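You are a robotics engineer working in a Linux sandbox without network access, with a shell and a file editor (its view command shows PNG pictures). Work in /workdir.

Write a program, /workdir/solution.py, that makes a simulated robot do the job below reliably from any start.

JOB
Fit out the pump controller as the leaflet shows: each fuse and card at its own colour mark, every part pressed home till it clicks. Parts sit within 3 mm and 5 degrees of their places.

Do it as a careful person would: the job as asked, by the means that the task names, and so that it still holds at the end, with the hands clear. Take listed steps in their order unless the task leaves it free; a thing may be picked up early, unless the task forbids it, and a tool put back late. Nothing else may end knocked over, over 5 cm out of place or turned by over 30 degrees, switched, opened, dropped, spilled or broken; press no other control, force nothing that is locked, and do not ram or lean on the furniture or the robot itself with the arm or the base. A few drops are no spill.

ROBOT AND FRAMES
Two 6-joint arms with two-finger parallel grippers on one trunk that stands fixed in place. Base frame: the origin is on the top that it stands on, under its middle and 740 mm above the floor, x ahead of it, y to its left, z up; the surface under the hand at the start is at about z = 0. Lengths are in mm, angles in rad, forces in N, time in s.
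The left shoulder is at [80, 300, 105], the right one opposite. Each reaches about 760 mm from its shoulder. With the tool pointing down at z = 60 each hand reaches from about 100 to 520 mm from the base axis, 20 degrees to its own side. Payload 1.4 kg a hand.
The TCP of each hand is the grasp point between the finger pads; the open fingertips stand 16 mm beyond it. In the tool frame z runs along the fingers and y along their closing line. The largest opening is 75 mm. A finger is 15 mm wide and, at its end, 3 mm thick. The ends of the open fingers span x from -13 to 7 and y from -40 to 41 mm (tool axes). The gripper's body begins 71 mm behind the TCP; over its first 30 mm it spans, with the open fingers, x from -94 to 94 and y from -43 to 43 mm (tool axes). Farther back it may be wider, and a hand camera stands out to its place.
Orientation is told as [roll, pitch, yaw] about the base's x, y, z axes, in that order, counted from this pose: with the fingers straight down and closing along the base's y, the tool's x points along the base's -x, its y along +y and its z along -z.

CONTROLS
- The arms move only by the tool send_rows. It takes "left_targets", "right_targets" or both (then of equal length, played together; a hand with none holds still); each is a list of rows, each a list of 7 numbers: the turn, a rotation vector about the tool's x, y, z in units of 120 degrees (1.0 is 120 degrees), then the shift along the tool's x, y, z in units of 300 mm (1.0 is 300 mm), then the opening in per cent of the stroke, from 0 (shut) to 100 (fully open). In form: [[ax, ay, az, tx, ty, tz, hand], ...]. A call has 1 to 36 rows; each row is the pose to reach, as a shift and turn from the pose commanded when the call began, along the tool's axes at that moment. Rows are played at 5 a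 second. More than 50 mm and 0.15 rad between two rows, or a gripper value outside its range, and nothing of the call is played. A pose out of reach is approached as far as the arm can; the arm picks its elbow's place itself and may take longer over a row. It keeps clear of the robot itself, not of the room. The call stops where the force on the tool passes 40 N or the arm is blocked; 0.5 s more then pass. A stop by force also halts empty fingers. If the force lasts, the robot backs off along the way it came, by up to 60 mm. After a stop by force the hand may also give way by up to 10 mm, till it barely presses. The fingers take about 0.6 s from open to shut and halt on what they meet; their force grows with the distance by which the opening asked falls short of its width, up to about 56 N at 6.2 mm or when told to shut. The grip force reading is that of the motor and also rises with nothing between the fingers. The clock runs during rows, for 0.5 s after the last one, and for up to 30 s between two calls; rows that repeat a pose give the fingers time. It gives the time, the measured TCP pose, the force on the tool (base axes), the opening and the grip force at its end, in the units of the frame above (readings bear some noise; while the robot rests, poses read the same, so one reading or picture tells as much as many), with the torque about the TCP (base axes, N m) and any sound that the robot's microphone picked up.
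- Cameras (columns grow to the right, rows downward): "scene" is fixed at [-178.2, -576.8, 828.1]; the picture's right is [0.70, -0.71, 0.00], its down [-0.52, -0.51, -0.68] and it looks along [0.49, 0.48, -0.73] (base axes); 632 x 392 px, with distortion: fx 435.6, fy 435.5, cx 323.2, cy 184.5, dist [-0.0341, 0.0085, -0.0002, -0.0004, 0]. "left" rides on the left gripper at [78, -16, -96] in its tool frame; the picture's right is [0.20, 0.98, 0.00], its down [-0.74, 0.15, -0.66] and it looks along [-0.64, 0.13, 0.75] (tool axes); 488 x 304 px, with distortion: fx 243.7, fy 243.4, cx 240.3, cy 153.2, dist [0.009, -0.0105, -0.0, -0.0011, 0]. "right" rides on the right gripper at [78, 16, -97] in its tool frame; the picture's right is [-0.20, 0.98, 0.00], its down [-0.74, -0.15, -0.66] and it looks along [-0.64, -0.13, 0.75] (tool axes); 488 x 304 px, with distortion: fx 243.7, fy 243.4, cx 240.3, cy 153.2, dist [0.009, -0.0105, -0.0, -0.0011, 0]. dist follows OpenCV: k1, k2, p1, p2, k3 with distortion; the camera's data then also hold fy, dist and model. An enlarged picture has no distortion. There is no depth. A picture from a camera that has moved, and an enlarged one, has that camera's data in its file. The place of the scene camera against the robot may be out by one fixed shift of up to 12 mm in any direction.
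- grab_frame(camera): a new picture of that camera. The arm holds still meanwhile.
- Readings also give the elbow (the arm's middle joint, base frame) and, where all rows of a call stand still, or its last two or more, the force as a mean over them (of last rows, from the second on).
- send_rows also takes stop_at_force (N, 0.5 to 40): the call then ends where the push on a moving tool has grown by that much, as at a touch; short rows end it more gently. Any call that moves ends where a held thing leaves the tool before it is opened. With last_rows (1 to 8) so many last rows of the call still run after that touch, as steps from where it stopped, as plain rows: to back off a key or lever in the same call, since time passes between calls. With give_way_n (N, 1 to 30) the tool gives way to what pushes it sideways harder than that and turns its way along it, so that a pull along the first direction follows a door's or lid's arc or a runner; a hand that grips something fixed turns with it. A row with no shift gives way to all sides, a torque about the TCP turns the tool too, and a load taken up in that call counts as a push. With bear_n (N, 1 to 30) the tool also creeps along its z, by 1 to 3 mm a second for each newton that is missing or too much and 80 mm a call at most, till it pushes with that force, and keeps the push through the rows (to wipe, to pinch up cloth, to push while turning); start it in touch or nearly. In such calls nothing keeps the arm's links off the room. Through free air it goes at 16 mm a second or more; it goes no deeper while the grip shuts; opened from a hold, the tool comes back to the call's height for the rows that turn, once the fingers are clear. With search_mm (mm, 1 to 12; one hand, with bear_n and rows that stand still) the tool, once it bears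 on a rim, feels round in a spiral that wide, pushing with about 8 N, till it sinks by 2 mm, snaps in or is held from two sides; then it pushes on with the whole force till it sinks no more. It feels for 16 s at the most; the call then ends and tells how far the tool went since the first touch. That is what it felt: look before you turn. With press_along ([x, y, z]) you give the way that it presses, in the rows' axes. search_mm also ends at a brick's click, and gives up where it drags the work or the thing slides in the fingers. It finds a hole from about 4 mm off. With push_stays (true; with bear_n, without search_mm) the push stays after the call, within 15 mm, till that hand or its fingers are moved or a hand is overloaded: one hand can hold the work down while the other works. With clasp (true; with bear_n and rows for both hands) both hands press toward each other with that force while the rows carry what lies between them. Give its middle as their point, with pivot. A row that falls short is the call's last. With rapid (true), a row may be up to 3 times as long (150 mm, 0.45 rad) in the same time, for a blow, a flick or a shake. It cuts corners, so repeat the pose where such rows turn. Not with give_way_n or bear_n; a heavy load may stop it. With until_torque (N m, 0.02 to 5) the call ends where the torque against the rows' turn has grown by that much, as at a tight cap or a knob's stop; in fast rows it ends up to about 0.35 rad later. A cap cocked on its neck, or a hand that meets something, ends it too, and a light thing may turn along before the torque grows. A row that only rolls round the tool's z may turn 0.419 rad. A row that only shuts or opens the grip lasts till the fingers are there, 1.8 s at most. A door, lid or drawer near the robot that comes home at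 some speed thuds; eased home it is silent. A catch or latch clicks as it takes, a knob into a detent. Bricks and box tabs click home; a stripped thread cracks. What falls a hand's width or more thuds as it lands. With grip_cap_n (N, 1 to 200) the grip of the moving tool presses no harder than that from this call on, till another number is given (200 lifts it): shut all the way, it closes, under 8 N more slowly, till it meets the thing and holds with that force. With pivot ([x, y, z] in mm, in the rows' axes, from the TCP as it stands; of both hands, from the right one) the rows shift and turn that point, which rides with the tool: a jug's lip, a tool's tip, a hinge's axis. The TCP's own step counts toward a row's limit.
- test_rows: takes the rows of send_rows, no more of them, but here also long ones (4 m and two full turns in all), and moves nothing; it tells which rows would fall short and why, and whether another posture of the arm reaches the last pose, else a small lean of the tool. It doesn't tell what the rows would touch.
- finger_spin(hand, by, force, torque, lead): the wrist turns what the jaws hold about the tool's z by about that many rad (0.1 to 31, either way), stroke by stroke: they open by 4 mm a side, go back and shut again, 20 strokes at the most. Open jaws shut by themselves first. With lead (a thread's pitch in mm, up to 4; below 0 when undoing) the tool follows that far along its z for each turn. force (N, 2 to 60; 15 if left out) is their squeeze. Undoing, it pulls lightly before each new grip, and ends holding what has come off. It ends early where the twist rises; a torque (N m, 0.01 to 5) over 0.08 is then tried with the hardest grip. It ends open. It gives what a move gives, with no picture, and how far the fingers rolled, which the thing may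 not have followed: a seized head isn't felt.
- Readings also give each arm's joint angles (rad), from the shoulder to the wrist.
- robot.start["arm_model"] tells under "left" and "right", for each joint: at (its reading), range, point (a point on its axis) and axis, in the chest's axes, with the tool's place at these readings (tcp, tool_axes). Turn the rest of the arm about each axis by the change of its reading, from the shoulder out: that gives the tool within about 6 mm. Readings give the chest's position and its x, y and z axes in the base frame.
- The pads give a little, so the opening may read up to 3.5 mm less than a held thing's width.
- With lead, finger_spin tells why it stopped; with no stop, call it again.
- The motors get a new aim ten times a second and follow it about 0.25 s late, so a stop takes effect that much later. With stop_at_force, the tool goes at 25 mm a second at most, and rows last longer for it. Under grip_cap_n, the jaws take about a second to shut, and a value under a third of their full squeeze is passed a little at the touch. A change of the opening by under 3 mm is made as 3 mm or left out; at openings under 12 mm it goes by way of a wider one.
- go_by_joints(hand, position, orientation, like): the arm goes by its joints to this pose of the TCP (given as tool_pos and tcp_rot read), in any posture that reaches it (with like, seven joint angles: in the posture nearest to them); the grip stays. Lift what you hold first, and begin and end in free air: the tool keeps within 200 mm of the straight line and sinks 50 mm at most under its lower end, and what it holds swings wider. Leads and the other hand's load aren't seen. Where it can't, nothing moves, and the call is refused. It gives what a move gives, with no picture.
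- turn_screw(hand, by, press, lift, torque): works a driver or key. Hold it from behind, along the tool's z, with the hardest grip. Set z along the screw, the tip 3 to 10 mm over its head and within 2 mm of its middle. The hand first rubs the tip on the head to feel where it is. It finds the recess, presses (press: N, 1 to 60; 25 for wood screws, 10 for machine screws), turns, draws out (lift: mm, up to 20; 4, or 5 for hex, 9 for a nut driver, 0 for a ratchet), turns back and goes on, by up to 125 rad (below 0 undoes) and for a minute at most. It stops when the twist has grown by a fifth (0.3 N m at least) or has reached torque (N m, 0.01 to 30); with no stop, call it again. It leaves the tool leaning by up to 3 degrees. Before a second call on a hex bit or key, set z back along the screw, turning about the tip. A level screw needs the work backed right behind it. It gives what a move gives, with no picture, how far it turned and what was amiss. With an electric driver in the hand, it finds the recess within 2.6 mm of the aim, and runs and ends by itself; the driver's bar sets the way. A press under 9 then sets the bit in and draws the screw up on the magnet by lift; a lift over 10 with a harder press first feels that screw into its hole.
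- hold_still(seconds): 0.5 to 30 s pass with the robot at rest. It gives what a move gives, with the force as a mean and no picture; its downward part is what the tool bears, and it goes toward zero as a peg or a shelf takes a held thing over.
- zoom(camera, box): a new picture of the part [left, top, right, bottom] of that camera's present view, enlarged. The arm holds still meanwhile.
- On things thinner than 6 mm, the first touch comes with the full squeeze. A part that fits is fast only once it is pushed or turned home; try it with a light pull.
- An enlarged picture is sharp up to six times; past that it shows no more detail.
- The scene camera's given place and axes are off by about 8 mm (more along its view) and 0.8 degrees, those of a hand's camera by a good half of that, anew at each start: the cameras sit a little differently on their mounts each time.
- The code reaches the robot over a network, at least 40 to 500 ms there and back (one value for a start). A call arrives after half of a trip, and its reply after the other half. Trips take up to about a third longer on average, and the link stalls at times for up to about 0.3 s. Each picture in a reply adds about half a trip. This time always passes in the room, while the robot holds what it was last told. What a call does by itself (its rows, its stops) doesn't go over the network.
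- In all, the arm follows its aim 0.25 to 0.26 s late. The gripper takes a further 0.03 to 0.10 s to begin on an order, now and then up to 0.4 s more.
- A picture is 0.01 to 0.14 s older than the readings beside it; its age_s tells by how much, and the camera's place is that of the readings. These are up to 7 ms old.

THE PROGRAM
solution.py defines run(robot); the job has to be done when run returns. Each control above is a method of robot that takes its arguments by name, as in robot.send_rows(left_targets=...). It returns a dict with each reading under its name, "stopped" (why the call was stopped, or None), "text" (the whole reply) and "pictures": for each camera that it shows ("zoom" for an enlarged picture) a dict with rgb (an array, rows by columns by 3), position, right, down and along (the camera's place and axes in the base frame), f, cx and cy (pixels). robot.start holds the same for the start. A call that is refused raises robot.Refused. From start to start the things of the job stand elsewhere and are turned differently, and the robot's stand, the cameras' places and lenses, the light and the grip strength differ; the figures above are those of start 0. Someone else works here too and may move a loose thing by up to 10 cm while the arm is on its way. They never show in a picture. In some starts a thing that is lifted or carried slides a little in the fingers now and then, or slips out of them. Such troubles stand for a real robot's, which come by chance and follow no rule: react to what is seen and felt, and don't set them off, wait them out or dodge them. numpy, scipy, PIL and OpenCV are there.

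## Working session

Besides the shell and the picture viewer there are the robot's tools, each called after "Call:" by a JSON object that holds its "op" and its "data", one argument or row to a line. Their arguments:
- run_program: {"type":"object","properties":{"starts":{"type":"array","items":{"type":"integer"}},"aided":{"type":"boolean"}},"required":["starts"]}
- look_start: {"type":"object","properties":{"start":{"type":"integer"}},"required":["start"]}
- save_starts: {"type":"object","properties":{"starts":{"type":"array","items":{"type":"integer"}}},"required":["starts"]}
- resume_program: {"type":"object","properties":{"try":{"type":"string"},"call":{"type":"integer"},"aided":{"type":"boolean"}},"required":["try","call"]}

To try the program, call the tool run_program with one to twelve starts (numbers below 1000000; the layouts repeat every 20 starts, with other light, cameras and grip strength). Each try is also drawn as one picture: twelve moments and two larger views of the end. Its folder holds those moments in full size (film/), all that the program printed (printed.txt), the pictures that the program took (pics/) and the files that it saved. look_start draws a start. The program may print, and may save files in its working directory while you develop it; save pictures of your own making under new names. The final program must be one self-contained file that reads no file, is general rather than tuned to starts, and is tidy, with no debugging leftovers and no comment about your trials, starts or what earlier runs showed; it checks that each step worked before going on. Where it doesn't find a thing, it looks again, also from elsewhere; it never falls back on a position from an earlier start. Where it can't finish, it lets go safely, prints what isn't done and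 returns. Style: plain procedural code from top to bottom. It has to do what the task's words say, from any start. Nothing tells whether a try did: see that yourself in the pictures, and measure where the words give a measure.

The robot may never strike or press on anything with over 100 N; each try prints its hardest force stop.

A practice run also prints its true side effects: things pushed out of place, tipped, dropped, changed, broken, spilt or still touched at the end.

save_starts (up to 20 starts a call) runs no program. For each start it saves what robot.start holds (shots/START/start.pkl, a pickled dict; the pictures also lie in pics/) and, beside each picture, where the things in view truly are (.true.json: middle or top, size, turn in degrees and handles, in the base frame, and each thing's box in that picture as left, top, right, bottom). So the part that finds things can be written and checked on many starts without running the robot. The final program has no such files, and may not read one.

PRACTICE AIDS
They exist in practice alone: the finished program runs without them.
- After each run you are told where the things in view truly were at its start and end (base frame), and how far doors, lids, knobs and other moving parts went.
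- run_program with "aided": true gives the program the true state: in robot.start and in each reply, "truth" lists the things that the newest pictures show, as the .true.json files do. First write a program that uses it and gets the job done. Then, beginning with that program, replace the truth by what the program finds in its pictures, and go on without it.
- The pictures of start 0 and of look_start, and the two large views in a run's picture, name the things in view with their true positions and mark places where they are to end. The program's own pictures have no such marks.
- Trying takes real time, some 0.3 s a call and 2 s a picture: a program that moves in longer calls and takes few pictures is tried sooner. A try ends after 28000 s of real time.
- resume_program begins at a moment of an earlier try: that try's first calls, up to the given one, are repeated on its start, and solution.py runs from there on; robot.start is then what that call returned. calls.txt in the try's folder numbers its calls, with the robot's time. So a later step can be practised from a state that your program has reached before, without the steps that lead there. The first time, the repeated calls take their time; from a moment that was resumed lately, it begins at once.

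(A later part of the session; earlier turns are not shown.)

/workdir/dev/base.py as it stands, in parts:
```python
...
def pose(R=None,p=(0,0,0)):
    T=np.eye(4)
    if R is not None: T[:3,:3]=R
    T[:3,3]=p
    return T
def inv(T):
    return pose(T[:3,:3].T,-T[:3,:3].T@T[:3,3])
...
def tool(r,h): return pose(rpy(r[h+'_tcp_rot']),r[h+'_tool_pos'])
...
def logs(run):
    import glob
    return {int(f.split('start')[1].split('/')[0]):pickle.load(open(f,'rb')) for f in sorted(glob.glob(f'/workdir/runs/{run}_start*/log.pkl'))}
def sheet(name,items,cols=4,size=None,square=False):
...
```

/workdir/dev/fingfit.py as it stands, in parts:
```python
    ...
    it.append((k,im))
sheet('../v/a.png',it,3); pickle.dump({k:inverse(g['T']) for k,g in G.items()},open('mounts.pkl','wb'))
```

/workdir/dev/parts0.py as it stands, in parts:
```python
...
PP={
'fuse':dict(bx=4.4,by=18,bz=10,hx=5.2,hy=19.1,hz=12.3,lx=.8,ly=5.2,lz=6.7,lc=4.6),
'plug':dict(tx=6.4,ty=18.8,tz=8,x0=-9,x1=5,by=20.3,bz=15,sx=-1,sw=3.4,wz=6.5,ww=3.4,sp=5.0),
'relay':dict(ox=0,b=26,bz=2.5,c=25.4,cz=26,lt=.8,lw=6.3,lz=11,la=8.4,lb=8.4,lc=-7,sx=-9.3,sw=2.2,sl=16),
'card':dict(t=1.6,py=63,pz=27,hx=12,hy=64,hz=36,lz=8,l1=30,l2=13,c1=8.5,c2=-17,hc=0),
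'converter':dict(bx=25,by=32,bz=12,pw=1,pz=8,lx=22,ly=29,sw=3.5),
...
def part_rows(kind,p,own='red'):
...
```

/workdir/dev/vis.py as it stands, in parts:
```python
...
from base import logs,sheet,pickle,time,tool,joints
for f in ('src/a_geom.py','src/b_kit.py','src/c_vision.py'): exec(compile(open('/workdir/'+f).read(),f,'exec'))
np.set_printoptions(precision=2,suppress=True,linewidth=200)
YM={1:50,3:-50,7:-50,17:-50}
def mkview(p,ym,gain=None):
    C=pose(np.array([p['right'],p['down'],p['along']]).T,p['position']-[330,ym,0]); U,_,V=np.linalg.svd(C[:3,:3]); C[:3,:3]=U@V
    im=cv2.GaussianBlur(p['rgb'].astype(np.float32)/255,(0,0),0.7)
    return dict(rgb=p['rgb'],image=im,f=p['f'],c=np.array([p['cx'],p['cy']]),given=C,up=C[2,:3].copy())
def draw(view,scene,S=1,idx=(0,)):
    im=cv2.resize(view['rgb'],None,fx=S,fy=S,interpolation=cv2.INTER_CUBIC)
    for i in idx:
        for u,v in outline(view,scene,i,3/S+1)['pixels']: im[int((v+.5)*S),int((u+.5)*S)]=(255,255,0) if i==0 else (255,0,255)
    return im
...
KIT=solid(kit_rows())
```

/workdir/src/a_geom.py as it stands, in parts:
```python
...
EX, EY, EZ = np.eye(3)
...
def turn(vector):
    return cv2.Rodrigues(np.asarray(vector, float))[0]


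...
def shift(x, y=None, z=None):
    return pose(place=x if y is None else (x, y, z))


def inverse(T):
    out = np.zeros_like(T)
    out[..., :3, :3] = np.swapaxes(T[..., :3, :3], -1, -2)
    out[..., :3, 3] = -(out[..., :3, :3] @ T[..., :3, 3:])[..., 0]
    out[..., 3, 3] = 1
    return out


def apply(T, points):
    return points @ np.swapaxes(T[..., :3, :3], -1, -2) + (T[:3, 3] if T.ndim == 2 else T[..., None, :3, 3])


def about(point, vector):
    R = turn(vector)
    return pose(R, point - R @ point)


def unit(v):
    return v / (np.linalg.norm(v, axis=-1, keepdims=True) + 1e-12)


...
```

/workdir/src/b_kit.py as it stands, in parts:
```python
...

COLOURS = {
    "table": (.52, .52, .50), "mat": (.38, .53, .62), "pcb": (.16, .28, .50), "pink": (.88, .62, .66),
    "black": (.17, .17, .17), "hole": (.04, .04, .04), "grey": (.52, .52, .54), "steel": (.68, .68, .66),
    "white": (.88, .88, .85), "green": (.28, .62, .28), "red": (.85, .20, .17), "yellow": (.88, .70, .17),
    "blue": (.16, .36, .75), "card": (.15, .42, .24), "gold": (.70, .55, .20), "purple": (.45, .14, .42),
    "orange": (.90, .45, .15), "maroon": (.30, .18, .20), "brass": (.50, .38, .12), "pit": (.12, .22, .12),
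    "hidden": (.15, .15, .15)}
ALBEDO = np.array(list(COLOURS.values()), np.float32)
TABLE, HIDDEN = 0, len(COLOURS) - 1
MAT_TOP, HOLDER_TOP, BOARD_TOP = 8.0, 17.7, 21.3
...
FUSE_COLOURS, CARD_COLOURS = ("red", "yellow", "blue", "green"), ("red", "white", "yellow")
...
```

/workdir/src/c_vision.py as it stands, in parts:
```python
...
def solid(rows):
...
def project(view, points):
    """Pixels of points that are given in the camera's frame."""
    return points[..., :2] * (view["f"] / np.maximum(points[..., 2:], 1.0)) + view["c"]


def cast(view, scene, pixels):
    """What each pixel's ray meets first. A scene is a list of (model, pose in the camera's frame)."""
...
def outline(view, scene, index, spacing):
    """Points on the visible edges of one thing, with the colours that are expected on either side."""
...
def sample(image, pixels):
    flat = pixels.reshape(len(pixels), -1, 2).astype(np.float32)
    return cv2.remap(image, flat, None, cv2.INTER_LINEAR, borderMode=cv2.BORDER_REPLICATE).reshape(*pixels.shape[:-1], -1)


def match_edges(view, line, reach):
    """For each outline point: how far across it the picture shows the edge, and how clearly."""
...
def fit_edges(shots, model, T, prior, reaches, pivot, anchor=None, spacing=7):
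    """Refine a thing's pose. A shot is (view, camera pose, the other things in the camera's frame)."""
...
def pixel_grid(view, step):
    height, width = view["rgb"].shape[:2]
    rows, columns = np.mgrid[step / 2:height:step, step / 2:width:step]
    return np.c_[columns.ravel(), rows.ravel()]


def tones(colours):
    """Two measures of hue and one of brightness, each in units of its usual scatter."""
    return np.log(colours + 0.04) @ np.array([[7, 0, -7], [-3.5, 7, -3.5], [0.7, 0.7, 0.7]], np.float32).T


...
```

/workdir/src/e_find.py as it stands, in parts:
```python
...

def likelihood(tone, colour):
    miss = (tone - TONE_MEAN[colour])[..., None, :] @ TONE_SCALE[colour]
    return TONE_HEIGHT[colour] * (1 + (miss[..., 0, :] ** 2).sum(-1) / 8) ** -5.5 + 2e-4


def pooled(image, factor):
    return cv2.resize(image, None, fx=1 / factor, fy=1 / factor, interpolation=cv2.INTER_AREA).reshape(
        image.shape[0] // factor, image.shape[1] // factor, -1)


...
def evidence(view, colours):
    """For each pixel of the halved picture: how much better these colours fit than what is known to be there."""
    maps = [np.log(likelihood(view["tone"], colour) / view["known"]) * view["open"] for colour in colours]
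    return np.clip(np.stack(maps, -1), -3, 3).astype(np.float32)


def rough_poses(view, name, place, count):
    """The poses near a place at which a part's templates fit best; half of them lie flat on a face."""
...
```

```bash
cd /workdir; python - <<'E'
import re
s=open('src/b_kit.py').read()
a=s.index('COLOURS = {'); b=s.index('ALBEDO =')
s=s[:a]+'''COLOURS = {
    "table": (.58, .58, .58), "mat": (.41, .50, .57), "pcb": (.17, .27, .40), "pink": (.78, .58, .62),
    "black": (.19, .20, .21), "hole": (.08, .08, .08), "grey": (.48, .49, .51), "steel": (.62, .62, .62),
    "white": (.80, .80, .78), "green": (.26, .55, .26), "red": (.75, .18, .16), "yellow": (.78, .62, .15),
    "blue": (.16, .33, .66), "card": (.15, .38, .22), "gold": (.65, .50, .20), "purple": (.42, .14, .38),
    "orange": (.80, .42, .15), "maroon": (.32, .22, .23), "brass": (.50, .38, .12), "pit": (.12, .22, .12),
    "hidden": (.15, .15, .15)}
'''+s[b:]
open('src/b_kit.py','w').write(s)
s=open('src/e_find.py').read()
a=s.index('def likelihood'); b=s.index('def pooled')
s=s[:a]+s[b:]
open('src/e_find.py','w').write(s)
s=open('src/c_vision.py').read()
s+='''

# ---------------------------------------------------------------- colours

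def tone_model(colour):
    """Middle and inverse scatter of a colour's tones under shade and sheen."""
    shade, scatter = (0.92, 0.22) if colour <= MAT else (0.68, 0.42)
    middle = tones(ALBEDO[colour] * shade)
    light = tones(ALBEDO[colour] * shade * np.exp(scatter)) - middle
    sheen = middle * (1, 1, 0) * (0.1 if colour <= MAT else 0.17)
    noise = np.array([0.3, 0.16, 0.1]) * (1 if colour <= MAT else 1.1 + 0.12 / ALBEDO[colour].mean())
    return middle, np.linalg.cholesky(np.linalg.inv(np.outer(light, light) + np.outer(sheen, sheen) + np.diag(noise ** 2)))


TONE_MIDDLE, TONE_SCALE = (np.array(column, np.float32) for column in zip(*map(tone_model, range(len(COLOURS)))))
TONE_HEIGHT = np.linalg.det(TONE_SCALE) / 15


def likelihood(tone, colour):
    miss = tone - TONE_MIDDLE[colour]
    miss = miss @ TONE_SCALE[colour] if np.ndim(colour) == 0 else np.einsum("...i,...ij->...j", miss, TONE_SCALE[colour])
    return TONE_HEIGHT[colour] * (1 + np.einsum("...i,...i->...", miss, miss) / 5) ** -4 + np.float32(2e-4)


def placed(things, camera):
    to_camera = inverse(camera)
    return [(model, to_camera @ T) for model, T in things]


def background(view, things):
    """On the halved picture: how well each pixel fits the known things, and where a part could show."""
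    height, width = (np.array(view["rgb"].shape[:2]) // 2)
    rows, columns = np.mgrid[:height, :width]
    pixels, camera = np.c_[columns.ravel(), rows.ravel()] * 2 + 0.5, view["camera"]
    scene = placed(things, camera)
    hits = [cast(view, scene, chunk) for chunk in np.array_split(pixels, 6)]
    colour = np.concatenate([hit["colour"] for hit in hits]).reshape(height, width)
    rays = np.c_[(pixels - view["c"]) / view["f"], np.ones(len(pixels))] @ camera[:3, :3].T
    foot = (camera[:3, 3] - rays * camera[2, 3] / np.minimum(rays[:, 2:], -1e-3)).reshape(height, width, 3)
    bench = (foot[..., :2] > BENCH[0]).all(2) & (foot[..., :2] < BENCH[1]).all(2)
    small = cv2.resize(view["image"][:height * 2, :width * 2], (width, height), interpolation=cv2.INTER_AREA)
    plain = (colour <= MAT) & bench
    if plain.sum() > 200:
        gain = np.float32(np.median(ALBEDO[colour[plain]].sum(1) / (small[plain].sum(1) + 0.01)) * 0.95)
        view["image"], small = view["image"] * gain, small * gain
    tone = tones(small)
    known = np.full((height, width), 2e-4, np.float32)
    for index in np.unique(colour[colour != HIDDEN]):
        near = cv2.dilate(np.uint8(colour == index), np.ones((3, 3))) > 0
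        known[near] = np.maximum(known[near], likelihood(tone[near], index))
    known += 0.02 * likelihood(tone, list(COLOURS).index("grey"))
    free = cv2.erode(np.uint8(bench & (colour != HIDDEN)), np.ones((3, 3)))
    view.update(tone=tone, known=known, open=free.astype(np.float32), colour=colour)
'''
open('src/c_vision.py','w').write(s)
s=open('src/b_kit.py').read()
s=s.replace("TABLE, HIDDEN = 0, len(COLOURS) - 1","TABLE, MAT, HIDDEN = 0, 1, len(COLOURS) - 1\nBENCH = (-300, -660), (240, 600)")
open('src/b_kit.py','w').write(s)
E
cat > dev/pv.py <<'E'
from vis import *
from base import pics
exec(open('/workdir/dev/parts0.py').read()); exec(compile(open('/workdir/src/e_find.py').read(),'e_find.py','exec'))
import os
if os.path.exists('/workdir/dev/PP.pkl'):
    for k,p in pickle.load(open('/workdir/dev/PP.pkl','rb')).items(): PP[k].update({a:b for a,b in p.items() if a in PP[k]})
YM[27]=-50
NAMES=['converter','wireless','processor','cooler','plug','relay']+[c+' fuse' for c in FUSE_COLOURS]+[c+' card' for c in CARD_COLOURS]
MODELS={}
for n in NAMES:
    k=n.split()[-1]; m=solid(part_rows(k,PP[k],n.split()[0])); m['twins']=[np.eye(4)]+([pose(turn(np.pi*EZ))] if k in('fuse','cooler') else []); MODELS[n]=m
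def myname(n):
    for k in NAMES:
        if all(w in n for w in k.split()): return k
FZ=[16,14.5,8,0,-8,-16,-25,-34,-43,-51,-60]; FX=[-3.9,-5.5,-11.4,-17.9,-25.1,-32.6,-41.9,-54,-68,-91.5,-94]; FT=[1.7,2.95,3.83,5.13,6.1,8.14,11.7,15.2,19,21,23]
def hand_model(w,m):
    R=[('hidden',(-94-m,-43-m,-81),(7+m,43+m,-59+m))]; zs=[16,14,11,8,4,0,-4,-8,-12,-16,-21,-26,-31,-36,-42,-48,-60]
    for z1,z0 in zip(zs,zs[1:]):
        x=np.interp(-z0,-np.array(FZ),FX); t=np.interp(-z0,-np.array(FZ),FT); e=7+(16-z0)/25
        R+=[('hidden',(x-m,w/2-m,z0),(e+m,w/2+t+m,z1+m)),('hidden',(x-m,-w/2-t-m,z0),(e+m,-w/2+m,z1+m))]
    return solid(R)
def balance(views):
    g=[]
    for v in views:
        px=pixel_grid(v,9); h=cast(v,placed(v['things'],v['camera']),px); m=h['colour']==MAT
        if m.sum()>150: c=np.median(sample(v['image'],px[m][:,None])[:,0],0)/ALBEDO[MAT]; g.append(c/c.mean())
    return np.median(g,0).astype(np.float32)
def stations():
    """wrist stations with fitted camera poses: list of dict(s,h,views,truth)"""
    out=[]; L={r:logs(r) for r in('005','006','007','008')}
    for l,s,T,sup in pickle.load(open('/workdir/dev/kitfit3.pkl','rb'))[1]:
        if l and sup>.3:
            log=L[l['run']][l['s']]['log']; e=log[l['i']]; es=[e]+([log[l['i']-1]] if log[l['i']-1]['tag'].startswith('near') else [])
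            out.append(dict(run=l['run'],s=l['s'],i=l['i'],es=es,C=inverse(T)))
    for x in pickle.load(open('/workdir/dev/loc1.pkl','rb')):
        if x['sup']>.45: out.append(dict(run='008',s=x['s'],i=x['i'],es=[L['008'][x['s']]['log'][x['i']]],C=x['C']))
    for o in out:
        e=o['es'][0]; h=o['h']=e['args']['camera']; o['pics']=[e['r']['pictures']['zoom'] for e in o.pop('es')]
        o['hand']=(hand_model(e['state'][h+'_width'],6),o['C']@inverse(mkview(o['pics'][0],YM[o['s']])['given'])@shift(-330,-YM[o['s']],0)@tool(e['state'],h)); o['truth']=e['r'].get('truth',[])
    for key in {(o['s'],o['h']) for o in out}:
        sel=[o for o in out if (o['s'],o['h'])==key]; g=balance([view_of(o,0,False) for o in sel[:25]])
        for o in sel: o['g']=g
    return out
def view_of(o,k,prep=True):
    v=mkview(o['pics'][k],0); v['camera']=o['C']; v['up']=o['C'][2,:3]; v['things']=[(KIT,np.eye(4)),o['hand']]
    if prep: v['image']/=o['g']; background(v,v['things'])
    return v
E
cd dev; cat > t.py <<'E'
from pv import *
S=stations(); pickle.dump(S,open('stations.pkl','wb')); print(len(S))
it=[]
for o in [S[i] for i in(20,70,-140,-110,-10,-50)]:
    t=time.time(); v=view_of(o,0); print(time.time()-t,o['s'],len(o['truth']))
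    n=lambda *c:[list(COLOURS).index(x) for x in c]
    it.append(('',np.uint8(np.clip(v['image']*255,0,255))))
    for cs in(n('red','green','blue'),n('yellow','black','steel')): it.append(('',np.uint8(np.clip(evidence(v,cs)*85,0,255))))
sheet('../v/a.png',it,3,(488,308))
E
python t.py
```

```text
290
0.04873180389404297 1 16
0.052643537521362305 17 16
0.04140591621398926 27 16
0.05622553825378418 27 16
0.04142308235168457 7 16
0.038362979888916016 7 16
```

View /workdir/v/a.png

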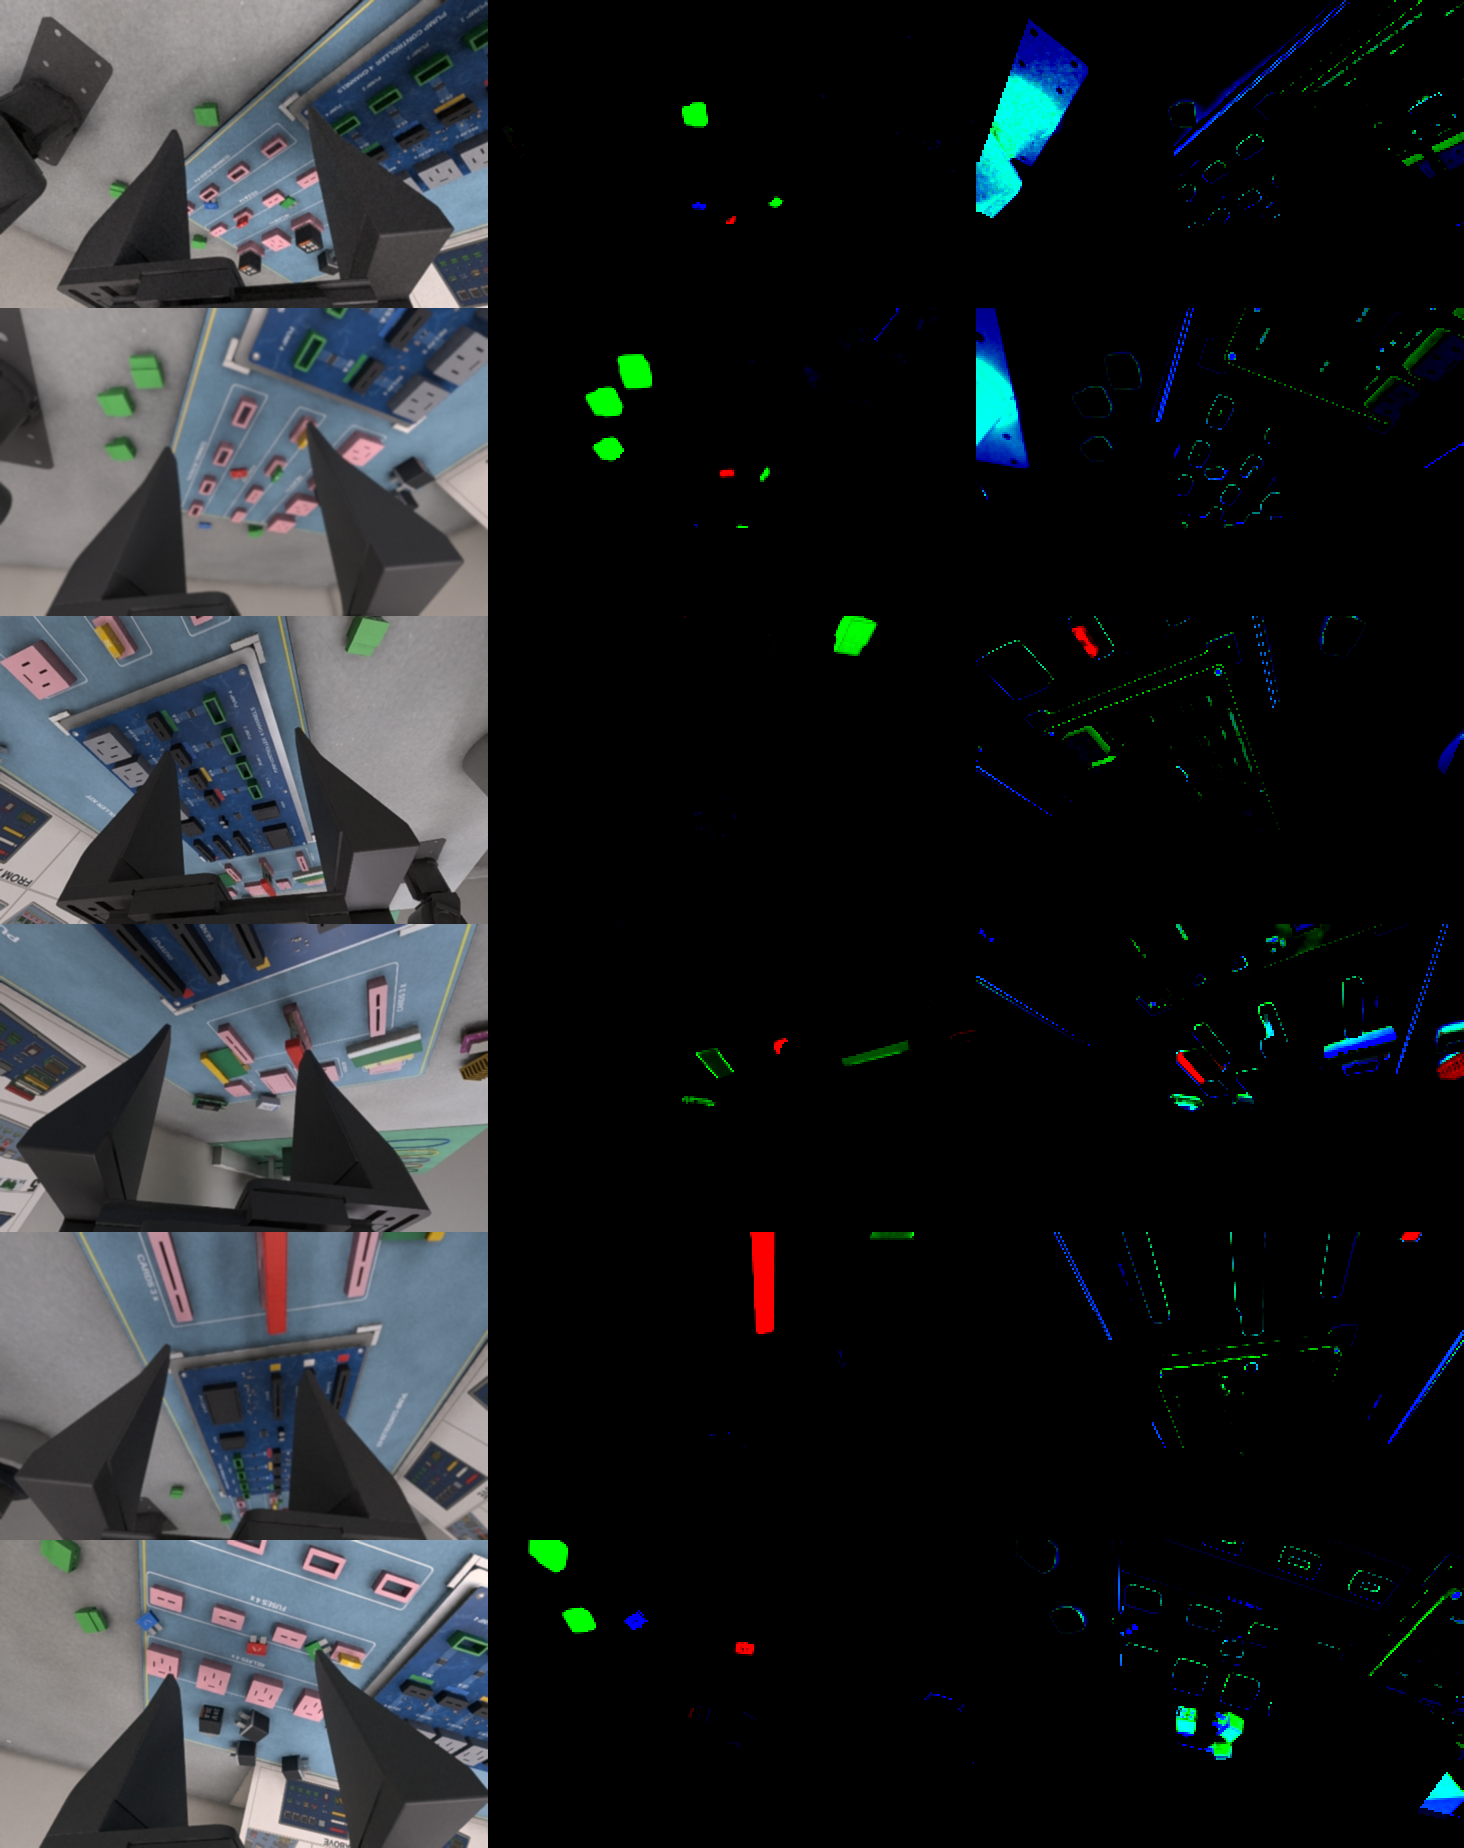

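```bash
cd /workdir; cat >> src/e_find.py <<'E'


def information(angle, distance):
    return np.diag([1 / (angle * DEG) ** 2] * 3 + [1 / distance ** 2] * 3)


def shots_of(views, model, T):
    """The views as shots for fitting a part, each with the known boxes that lie near the part in the picture."""
    shots = []
    for view in views:
        centre = apply(inverse(view["camera"]) @ T, model["middle"])
        others = []
        for other, local in placed(view["things"], view["camera"]):
            middles = apply(local, (other["lo"] + other["hi"]) / 2)
            off = np.linalg.norm(np.cross(middles, unit(centre)), axis=1) - np.linalg.norm(other["hi"] - other["lo"], axis=1) / 2
            keep = off < np.linalg.norm(model["size"]) / 2 + 15
            if keep.any():
                others.append(({key: other[key][keep] for key in ("lo", "hi", "corners", "colour")}, local))
        shots.append((view, view["camera"], others))
    return shots


def appraise(shots, model, T):
    """How well a pose explains the pictures: in all, and on average over its faces and its edges."""
    score, faces, edges = 0.0, [np.zeros(1)], [np.zeros(1)]
    for view, camera, others in shots:
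        local = inverse(camera) @ T
        scene = [(model, local)] + others
        flat = project(view, apply(local, model["corners"].reshape(-1, 3))) / 2
        low, high = np.maximum(flat.min(0), 0).astype(int), np.minimum(flat.max(0) + 1, view["known"].shape[::-1]).astype(int)
        if (high <= low).any():
            continue
        stride = int(np.sqrt(np.prod(high - low) / 1500)) + 1
        rows, columns = (grid.ravel() for grid in np.mgrid[low[1]:high[1]:stride, low[0]:high[0]:stride])
        hit = cast(view, scene, np.c_[columns, rows] * 2 + 0.5)
        own = (hit["thing"] == 0) & (view["open"][rows, columns] > 0)
        rows, columns = rows[own], columns[own]
        faces.append(np.clip(np.log(likelihood(view["tone"][rows, columns], hit["colour"][own]) / view["known"][rows, columns]), -3, 3))
        scale = view["f"] / np.linalg.norm(apply(local, model["middle"]))
        line = outline(view, scene, 0, 2 + scale / 2)
        score += faces[-1].sum() * (2 * stride) ** 2
        if len(line["pixels"]):
            offset, clear = match_edges(view, line, 2 + int(scale / 3))
            edges.append(clear * np.exp(-0.5 * (offset / (0.8 + 0.15 * scale)) ** 2))
            score += (edges[-1] - 0.2).sum() * (2 + scale / 2) * (6 + 6 * scale)
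    return dict(score=score, colour=np.concatenate(faces).mean(), support=np.concatenate(edges).mean())


def ground(points):
    """The height of the kit's top under points."""
    tops = GROUND
    inside = ((points[:, None, :2] > tops["lo"][:, :2]) & (points[:, None, :2] < tops["hi"][:, :2])).all(2)
    return (inside * tops["hi"][:, 2]).max(1)


def lowered(model, T, eye):
    """The pose slid along the line of sight till the part rests on the kit."""
    way = unit(apply(T, model["middle"]) - eye)
    for _ in range(2):
        points = apply(T, model["skin"])
        T = shift(way * np.clip(np.sort(points[:, 2] - ground(points))[2], -12, 40) / max(-way[2], 0.3)) @ T
    return T


def refine(views, model, T, rough):
    """A lying part's pose fitted to the edges in the views, with its score."""
    eye = views[0]["camera"][:3, 3]
    if rough:
        T = lowered(model, T, eye)
    shots = shots_of(views, model, T)
    scale = views[0]["f"] / np.linalg.norm(apply(T, model["middle"]) - eye)
    for reaches in ((2.0, 1.5, 1.0), (0.8, 0.5, 0.3))[0 if rough else 1:]:
        prior = information(8, 4)
        prior[3:, 3:] += np.outer(T[2, :3], T[2, :3]) / 2.0 ** 2
        T = fit_edges(shots, model, T, prior, [int(2 + scale * reach) for reach in reaches], model["middle"], spacing=3 + scale)["T"]
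    points = apply(T, model["skin"])
    return dict(appraise(shots, model, T), T=T, clearance=np.sort(points[:, 2] - ground(points))[2])


def identify(views, name, place, count=6):
    """The best fitting poses of a part near a place, the best first."""
    model = MODELS[name]
    fits = [refine(views, model, T, True) for _, T in rough_poses(views[0], name, place, count)]
    for kind, top, _ in HOLDERS:
        if kind == model["kind"] and np.linalg.norm((place - top)[:2]) < 25:
            fits.append(refine(views, model, shift(top), False))
    best = max(fits, key=lambda fit: fit["score"])
    fits += [refine(views, model, best["T"] @ twist, False) for twist in model["mistakes"]]
    best = max(fits, key=lambda fit: fit["score"])
    return sorted(fits + [refine(views, model, best["T"], False)], key=lambda fit: -fit["score"])
E
cat >> dev/pv.py <<'E'
def skin(m,step=3.0):
    P=[]
    for lo,hi in zip(m['lo'][m['hard']],m['hi'][m['hard']]):
        ax=[np.linspace(a,b,int(np.ceil((b-a)/step))+1) if b-a>1.3 else np.array([(a+b)/2]) for a,b in zip(lo,hi)]; g=np.stack(np.meshgrid(*ax),-1).reshape(-1,3)
        P.append(g[(np.minimum(g-lo,hi-g)<0.7).any(1)])
    return np.concatenate(P)
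def finish():
  for n,m in MODELS.items():
    k=m['kind']=n.split()[-1]; m['skin']=skin(m,5); c=m['middle']
    Z=lambda a,p=np.zeros(3):about(np.array(p,float),a*DEG*EZ)
    m['mistakes']={'relay':[Z(90),Z(180),Z(270)],'fuse':[about(c,np.pi*EY)],'cooler':[about(c,np.pi*EY)],'plug':[Z(180,(-2,0,0)),about(c,np.pi*EX)],'wireless':[Z(180,(2,0,0))]}.get(k,[Z(180)])
finish()
GROUND={k:KIT[k][KIT['hard']] for k in('lo','hi')}
E
cd dev; cat > t.py <<'E'
from pv import *
S=pickle.load(open('stations.pkl','rb')); TR={}
for o in S:
    for t in o['truth']: TR.setdefault(o['s'],{})[(t['name'],tuple(t['centre']))]=t
cand=[]
for si,o in enumerate(S):
    for k,p in enumerate(o['pics']):
        v=dict(f=p['f'],c=np.array([p['cx'],p['cy']]))
        for (n,c),t in TR[o['s']].items():
            P=np.array(c)-[330,YM[o['s']],0]; x=apply(inverse(o['C']),P); u=project(v,x); r=np.linalg.norm(t['size'])/2*v['f']/x[2]
            if x[2]>0 and (u>r*.7).all() and (u<np.array([488,308])-r*.7).all():
                px=u+r*.6*np.array([(0,0),(1,0),(-1,0),(0,1),(0,-1)])
                if (cast(v,placed([o['hand']],o['C']),px)['thing']<0).all(): cand.append((myname(n),o['s'],tuple(P),v['f']/x[2],si,k))
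import collections
G=collections.defaultdict(list)
for c in cand: G[c[:3]].append(c[3:])
out=[];it=[]
for key in sorted(G):
    n,s,P=key; obs=sorted(G[key],reverse=True); sc,si,k=obs[0]
    v=view_of(S[si],k); t=time.time(); f=identify([v],n,np.array(P)+np.random.normal(0,2,3)); b=f[0]
    alt=[x['score'] for x in f if min(gap(x['T'],b['T']@w)[1] for w in MODELS[n]['twins'])>20]
    print(n,s,len(obs),'%.1f t %.1f col %.2f sup %.2f alt %.2f clr %.1f'%(sc,time.time()-t,b['colour'],b['support'],max(alt)/b['score'],b['clearance']),apply(b['T'],MODELS[n]['middle'])-P)
    out.append(dict(n=n,s=s,P=P,obs=obs,T=b['T'],fit=b))
    im=draw(v,[(MODELS[n],inverse(v['camera'])@b['T'])],2); u=project(v,apply(inverse(v['camera']),np.array(P)))*2; r=int(np.linalg.norm(MODELS[n]['size'])*sc*1.3)
    it.append((f'{len(it)} {n[:8]} {s}',cv2.getRectSubPix(im,(2*r,2*r),tuple(u))))
pickle.dump(out,open('found.pkl','wb'))
sheet('../v/a.png',it[:48],8,(220,220)); sheet('../v/b.png',it[48:],8,(220,220))
E
python t.py
```

```text
blue fuse 1 5 1.4 t 0.4 col 2.22 sup 0.61 alt 0.77 clr -0.4 [-0.1   0.51 -0.37]
blue fuse 3 5 7.8 t 0.2 col 1.73 sup 0.52 alt 0.66 clr 0.2 [-0.06  0.42 -0.07]
blue fuse 7 18 7.9 t 0.2 col 2.51 sup 0.59 alt 0.76 clr 0.2 [-0.36  0.02 -0.17]
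blue fuse 17 5 1.2 t 0.1 col 1.74 sup 0.56 alt 0.89 clr 1.0 [0.43 2.21 1.23]
blue fuse 27 10 1.1 t 0.2 col 2.24 sup 0.66 alt 0.81 clr 0.4 [-0.98  0.1   0.06]
converter 1 1 1.3 t 0.5 col 1.51 sup 0.44 alt 0.81 clr -0.2 [ 0.54 -0.33 -0.47]
converter 7 5 1.0 t 0.2 col 0.95 sup 0.36 alt 0.88 clr 0.0 [ 11.63 -17.32  -0.57]
converter 17 5 1.0 t 0.2 col 0.02 sup 0.25 alt 0.42 clr -0.1 [ -8.65 -21.44   8.53]
converter 27 5 1.0 t 0.2 col -0.16 sup 0.50 alt 0.52 clr -0.2 [-0.14  1.06 -0.48]
cooler 7 3 0.9 t 0.8 col 2.41 sup 0.47 alt 0.85 clr 0.2 [-1.32 -0.59 -0.03]
cooler 17 12 5.0 t 0.3 col 1.83 sup 0.63 alt 0.57 clr -0.4 [-0.3   0.53 -1.12]
cooler 27 3 0.9 t 0.2 col 2.36 sup 0.50 alt 0.84 clr 0.1 [-1.31 -0.65 -0.39]
green fuse 1 7 4.6 t 0.2 col 2.09 sup 0.55 alt 0.72 clr 1.3 [-1.02  0.42  0.75]
green fuse 3 5 8.0 t 0.2 col 2.37 sup 0.57 alt 0.79 clr -0.2 [ 0.7   0.18 -0.54]
green fuse 7 31 7.9 t 0.2 col 2.33 sup 0.53 alt 0.68 clr 1.4 [-0.69  1.68  1.28]
green fuse 17 28 7.9 t 0.2 col 1.41 sup 0.57 alt 0.69 clr -7.6 [ 0.12  0.67 -0.39]
green fuse 27 26 1.4 t 0.2 col 2.05 sup 0.57 alt 0.87 clr -1.8 [-1.98  5.26  4.21]
plug 1 3 1.2 t 0.5 col 2.87 sup 0.51 alt 0.86 clr 0.6 [-0.38  0.89  1.12]
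plug 1 6 1.4 t 0.2 col 2.72 sup 0.55 alt 0.90 clr 0.4 [ 0.76 -0.61  0.8 ]
plug 1 1 1.0 t 0.2 col 2.50 sup 0.54 alt 0.99 clr -0.0 [-0.4   0.04  1.01]
plug 1 1 0.9 t 0.2 col 2.63 sup 0.60 alt 0.90 clr -0.6 [-0.31 -0.48 -0.32]
plug 3 3 1.4 t 0.2 col 2.72 sup 0.59 alt 0.85 clr -1.4 [-0.75 -1.09 -1.17]
plug 3 2 1.4 t 0.2 col 2.70 sup 0.58 alt 0.85 clr -0.5 [-0.23  0.17 -0.58]
plug 3 2 1.8 t 0.1 col 2.67 sup 0.38 alt 0.99 clr 0.9 [-0.11  1.06  5.82]
plug 3 7 8.1 t 0.2 col 2.88 sup 0.52 alt 0.88 clr -0.1 [-0.2   0.37 -0.18]
plug 7 3 1.4 t 0.1 col 2.84 sup 0.60 alt 0.92 clr 0.3 [-0.13  0.    0.95]
plug 7 9 1.6 t 0.2 col 2.77 sup 0.57 alt 0.84 clr -0.5 [ 0.42 -0.09 -0.45]
plug 7 7 1.6 t 0.1 col 2.81 sup 0.37 alt 0.89 clr -0.2 [-0.44  0.71  1.35]
plug 7 8 7.7 t 0.2 col 2.95 sup 0.55 alt 0.86 clr 0.1 [0.08 0.51 0.2 ]
plug 17 9 1.4 t 0.1 col 2.74 sup 0.51 alt 0.91 clr -0.0 [-1.01 -0.08  0.74]
plug 17 7 1.4 t 0.2 col 2.64 sup 0.45 alt 0.97 clr -0.5 [-0.3  -0.08 -0.26]
plug 17 12 1.6 t 0.2 col 2.38 sup 0.47 alt 0.95 clr 1.0 [ 0.78 -0.78  1.01]
plug 17 3 1.1 t 0.2 col 2.65 sup 0.45 alt 0.95 clr -0.4 [-0.64  0.32  0.23]
plug 27 5 1.4 t 0.1 col 2.57 sup 0.59 alt 0.88 clr -0.3 [-0.29  0.58  0.13]
plug 27 8 1.4 t 0.2 col 2.78 sup 0.59 alt 0.89 clr -1.0 [ 0.73  0.13 -0.37]
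plug 27 5 1.1 t 0.1 col 2.73 sup 0.57 alt 0.87 clr 0.1 [-0.45  1.12  0.3 ]
plug 27 5 1.1 t 0.1 col 2.82 sup 0.65 alt 0.82 clr -0.1 [-0.87  0.3   0.01]
processor 1 2 3.3 t 0.9 col 2.10 sup 0.36 alt 0.94 clr -5.3 [ 1.08 -1.68 -2.16]
processor 3 2 3.3 t 0.3 col 2.15 sup 0.39 alt 0.95 clr -3.5 [ 0.15 -2.28 -2.31]
processor 7 8 3.4 t 0.3 col 2.36 sup 0.40 alt 0.91 clr 1.5 [-1.71  1.14  3.06]
processor 17 7 1.0 t 0.3 col 2.02 sup 0.50 alt 0.90 clr -1.0 [ 1.17  0.55 -0.36]
processor 27 4 0.8 t 0.2 col 1.48 sup 0.46 alt 0.95 clr 0.8 [-1.99 -1.1   1.42]
red card 1 5 2.9 t 0.5 col 2.53 sup 0.55 alt 0.98 clr 2.4 [-1.84  1.26  2.57]
red card 7 15 1.6 t 0.2 col 2.82 sup 0.71 alt 1.00 clr 0.3 [ 6.91 -1.02 -2.37]
red card 17 17 1.4 t 0.2 col 2.18 sup 0.61 alt 1.00 clr 1.4 [-0.29 -0.9   0.48]
red card 27 12 1.4 t 0.2 col 2.05 sup 0.52 alt 1.00 clr -9.6 [-0.4  -0.9  -0.94]
red fuse 1 5 4.4 t 0.2 col 2.42 sup 0.71 alt 0.83 clr -7.7 [ 0.13  0.28 -0.51]
red fuse 3 3 1.6 t 0.1 col 2.31 sup 0.70 alt 0.89 clr 0.8 [0.4  0.51 0.75]
red fuse 7 34 7.9 t 0.2 col 2.39 sup 0.59 alt 0.81 clr 0.8 [-0.38  1.15  0.29]
red fuse 17 17 7.6 t 0.2 col 2.49 sup 0.56 alt 0.84 clr 0.4 [0.27 1.14 0.11]
red fuse 27 25 1.4 t 0.1 col 2.15 sup 0.77 alt 0.87 clr 0.4 [-0.83  0.44  1.16]
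relay 1 2 1.1 t 0.5 col 1.72 sup 0.48 alt 0.99 clr -0.9 [ 1.76 -2.35  8.85]
relay 1 1 1.8 t 0.2 col 2.16 sup 0.42 alt 0.99 clr -1.7 [3.11 1.24 6.3 ]
relay 3 4 5.3 t 0.3 col 1.93 sup 0.36 alt 0.99 clr 0.2 [ 0.13 -1.06  8.13]
relay 3 1 1.1 t 0.2 col 1.87 sup 0.53 alt 0.96 clr -2.8 [-5.38  5.63  4.14]
relay 3 2 1.2 t 0.2 col 0.00 sup 0.11 alt 2.02 clr -0.0 [  9.14 -28.31   2.16]
relay 3 4 5.3 t 0.3 col 2.69 sup 0.56 alt 0.95 clr -1.8 [ 0.77 -0.27 -1.26]
relay 7 14 1.4 t 0.2 col 2.50 sup 0.65 alt 0.94 clr -1.7 [-0.05  0.41 -1.35]
relay 7 13 1.3 t 0.2 col 2.28 sup 0.61 alt 0.97 clr -1.5 [-0.19 -0.25 -1.63]
relay 7 8 1.3 t 0.2 col 2.19 sup 0.64 alt 0.97 clr -0.9 [-0.66  0.67 -0.87]
relay 7 16 1.0 t 0.2 col 1.75 sup 0.48 alt 0.99 clr -2.1 [ 1.03  0.26 -1.88]
relay 17 15 5.3 t 0.3 col 2.34 sup 0.32 alt 0.99 clr -1.9 [ 2.38 -4.19  6.73]
relay 17 11 1.4 t 0.2 col 2.54 sup 0.50 alt 0.98 clr -2.9 [ 0.6  -0.04 -2.23]
relay 17 7 1.1 t 0.2 col 2.29 sup 0.50 alt 0.96 clr -3.7 [-0.54 -0.83 -2.48]
relay 17 5 1.3 t 0.2 col 2.39 sup 0.55 alt 0.90 clr 0.2 [-2.73  0.21  1.56]
relay 27 13 1.3 t 0.2 col 2.77 sup 0.66 alt 0.97 clr -0.5 [-0.    0.72 -0.44]
relay 27 9 1.0 t 0.2 col 2.45 sup 0.28 alt 0.98 clr 0.5 [-16.09  25.57   5.43]
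relay 27 7 1.2 t 0.2 col 2.40 sup 0.65 alt 0.99 clr -0.8 [-0.64  0.76 -0.73]
relay 27 13 0.9 t 0.2 col 2.12 sup 0.50 alt 0.97 clr -2.2 [-2.21 -0.56 -1.53]
white card 17 2 0.8 t 0.2 col 0.47 sup 0.54 alt 0.97 clr 3.6 [7.32 4.29 4.2 ]
wireless 1 3 5.4 t 0.8 col 1.58 sup 0.37 alt 0.85 clr 0.4 [-1.98  0.47  3.88]
wireless 7 4 1.1 t 0.2 col 0.14 sup 0.47 alt 0.76 clr 0.7 [-0.27 -3.96  0.92]
wireless 17 3 1.2 t 0.2 col 0.19 sup 0.55 alt 0.68 clr 1.8 [ 0.07 -4.72  1.95]
wireless 27 4 1.1 t 0.2 col 0.27 sup 0.46 alt 0.86 clr -0.0 [ 0.49 -1.93  1.2 ]
yellow fuse 1 6 6.3 t 0.2 col 2.39 sup 0.65 alt 0.78 clr 0.4 [-0.08 -0.03  0.01]
yellow fuse 3 6 8.0 t 0.2 col 2.75 sup 0.64 alt 0.82 clr 0.4 [ 0.14  0.22 -0.03]
yellow fuse 7 35 8.3 t 0.2 col 1.53 sup 0.55 alt 0.72 clr -6.9 [0.05 0.48 0.33]
yellow fuse 17 32 8.1 t 0.2 col 1.63 sup 0.67 alt 0.80 clr -7.6 [ 0.    0.54 -0.33]
yellow fuse 27 26 1.5 t 0.1 col 1.66 sup 0.69 alt 0.86 clr -6.6 [-0.36  0.13  0.58]
```

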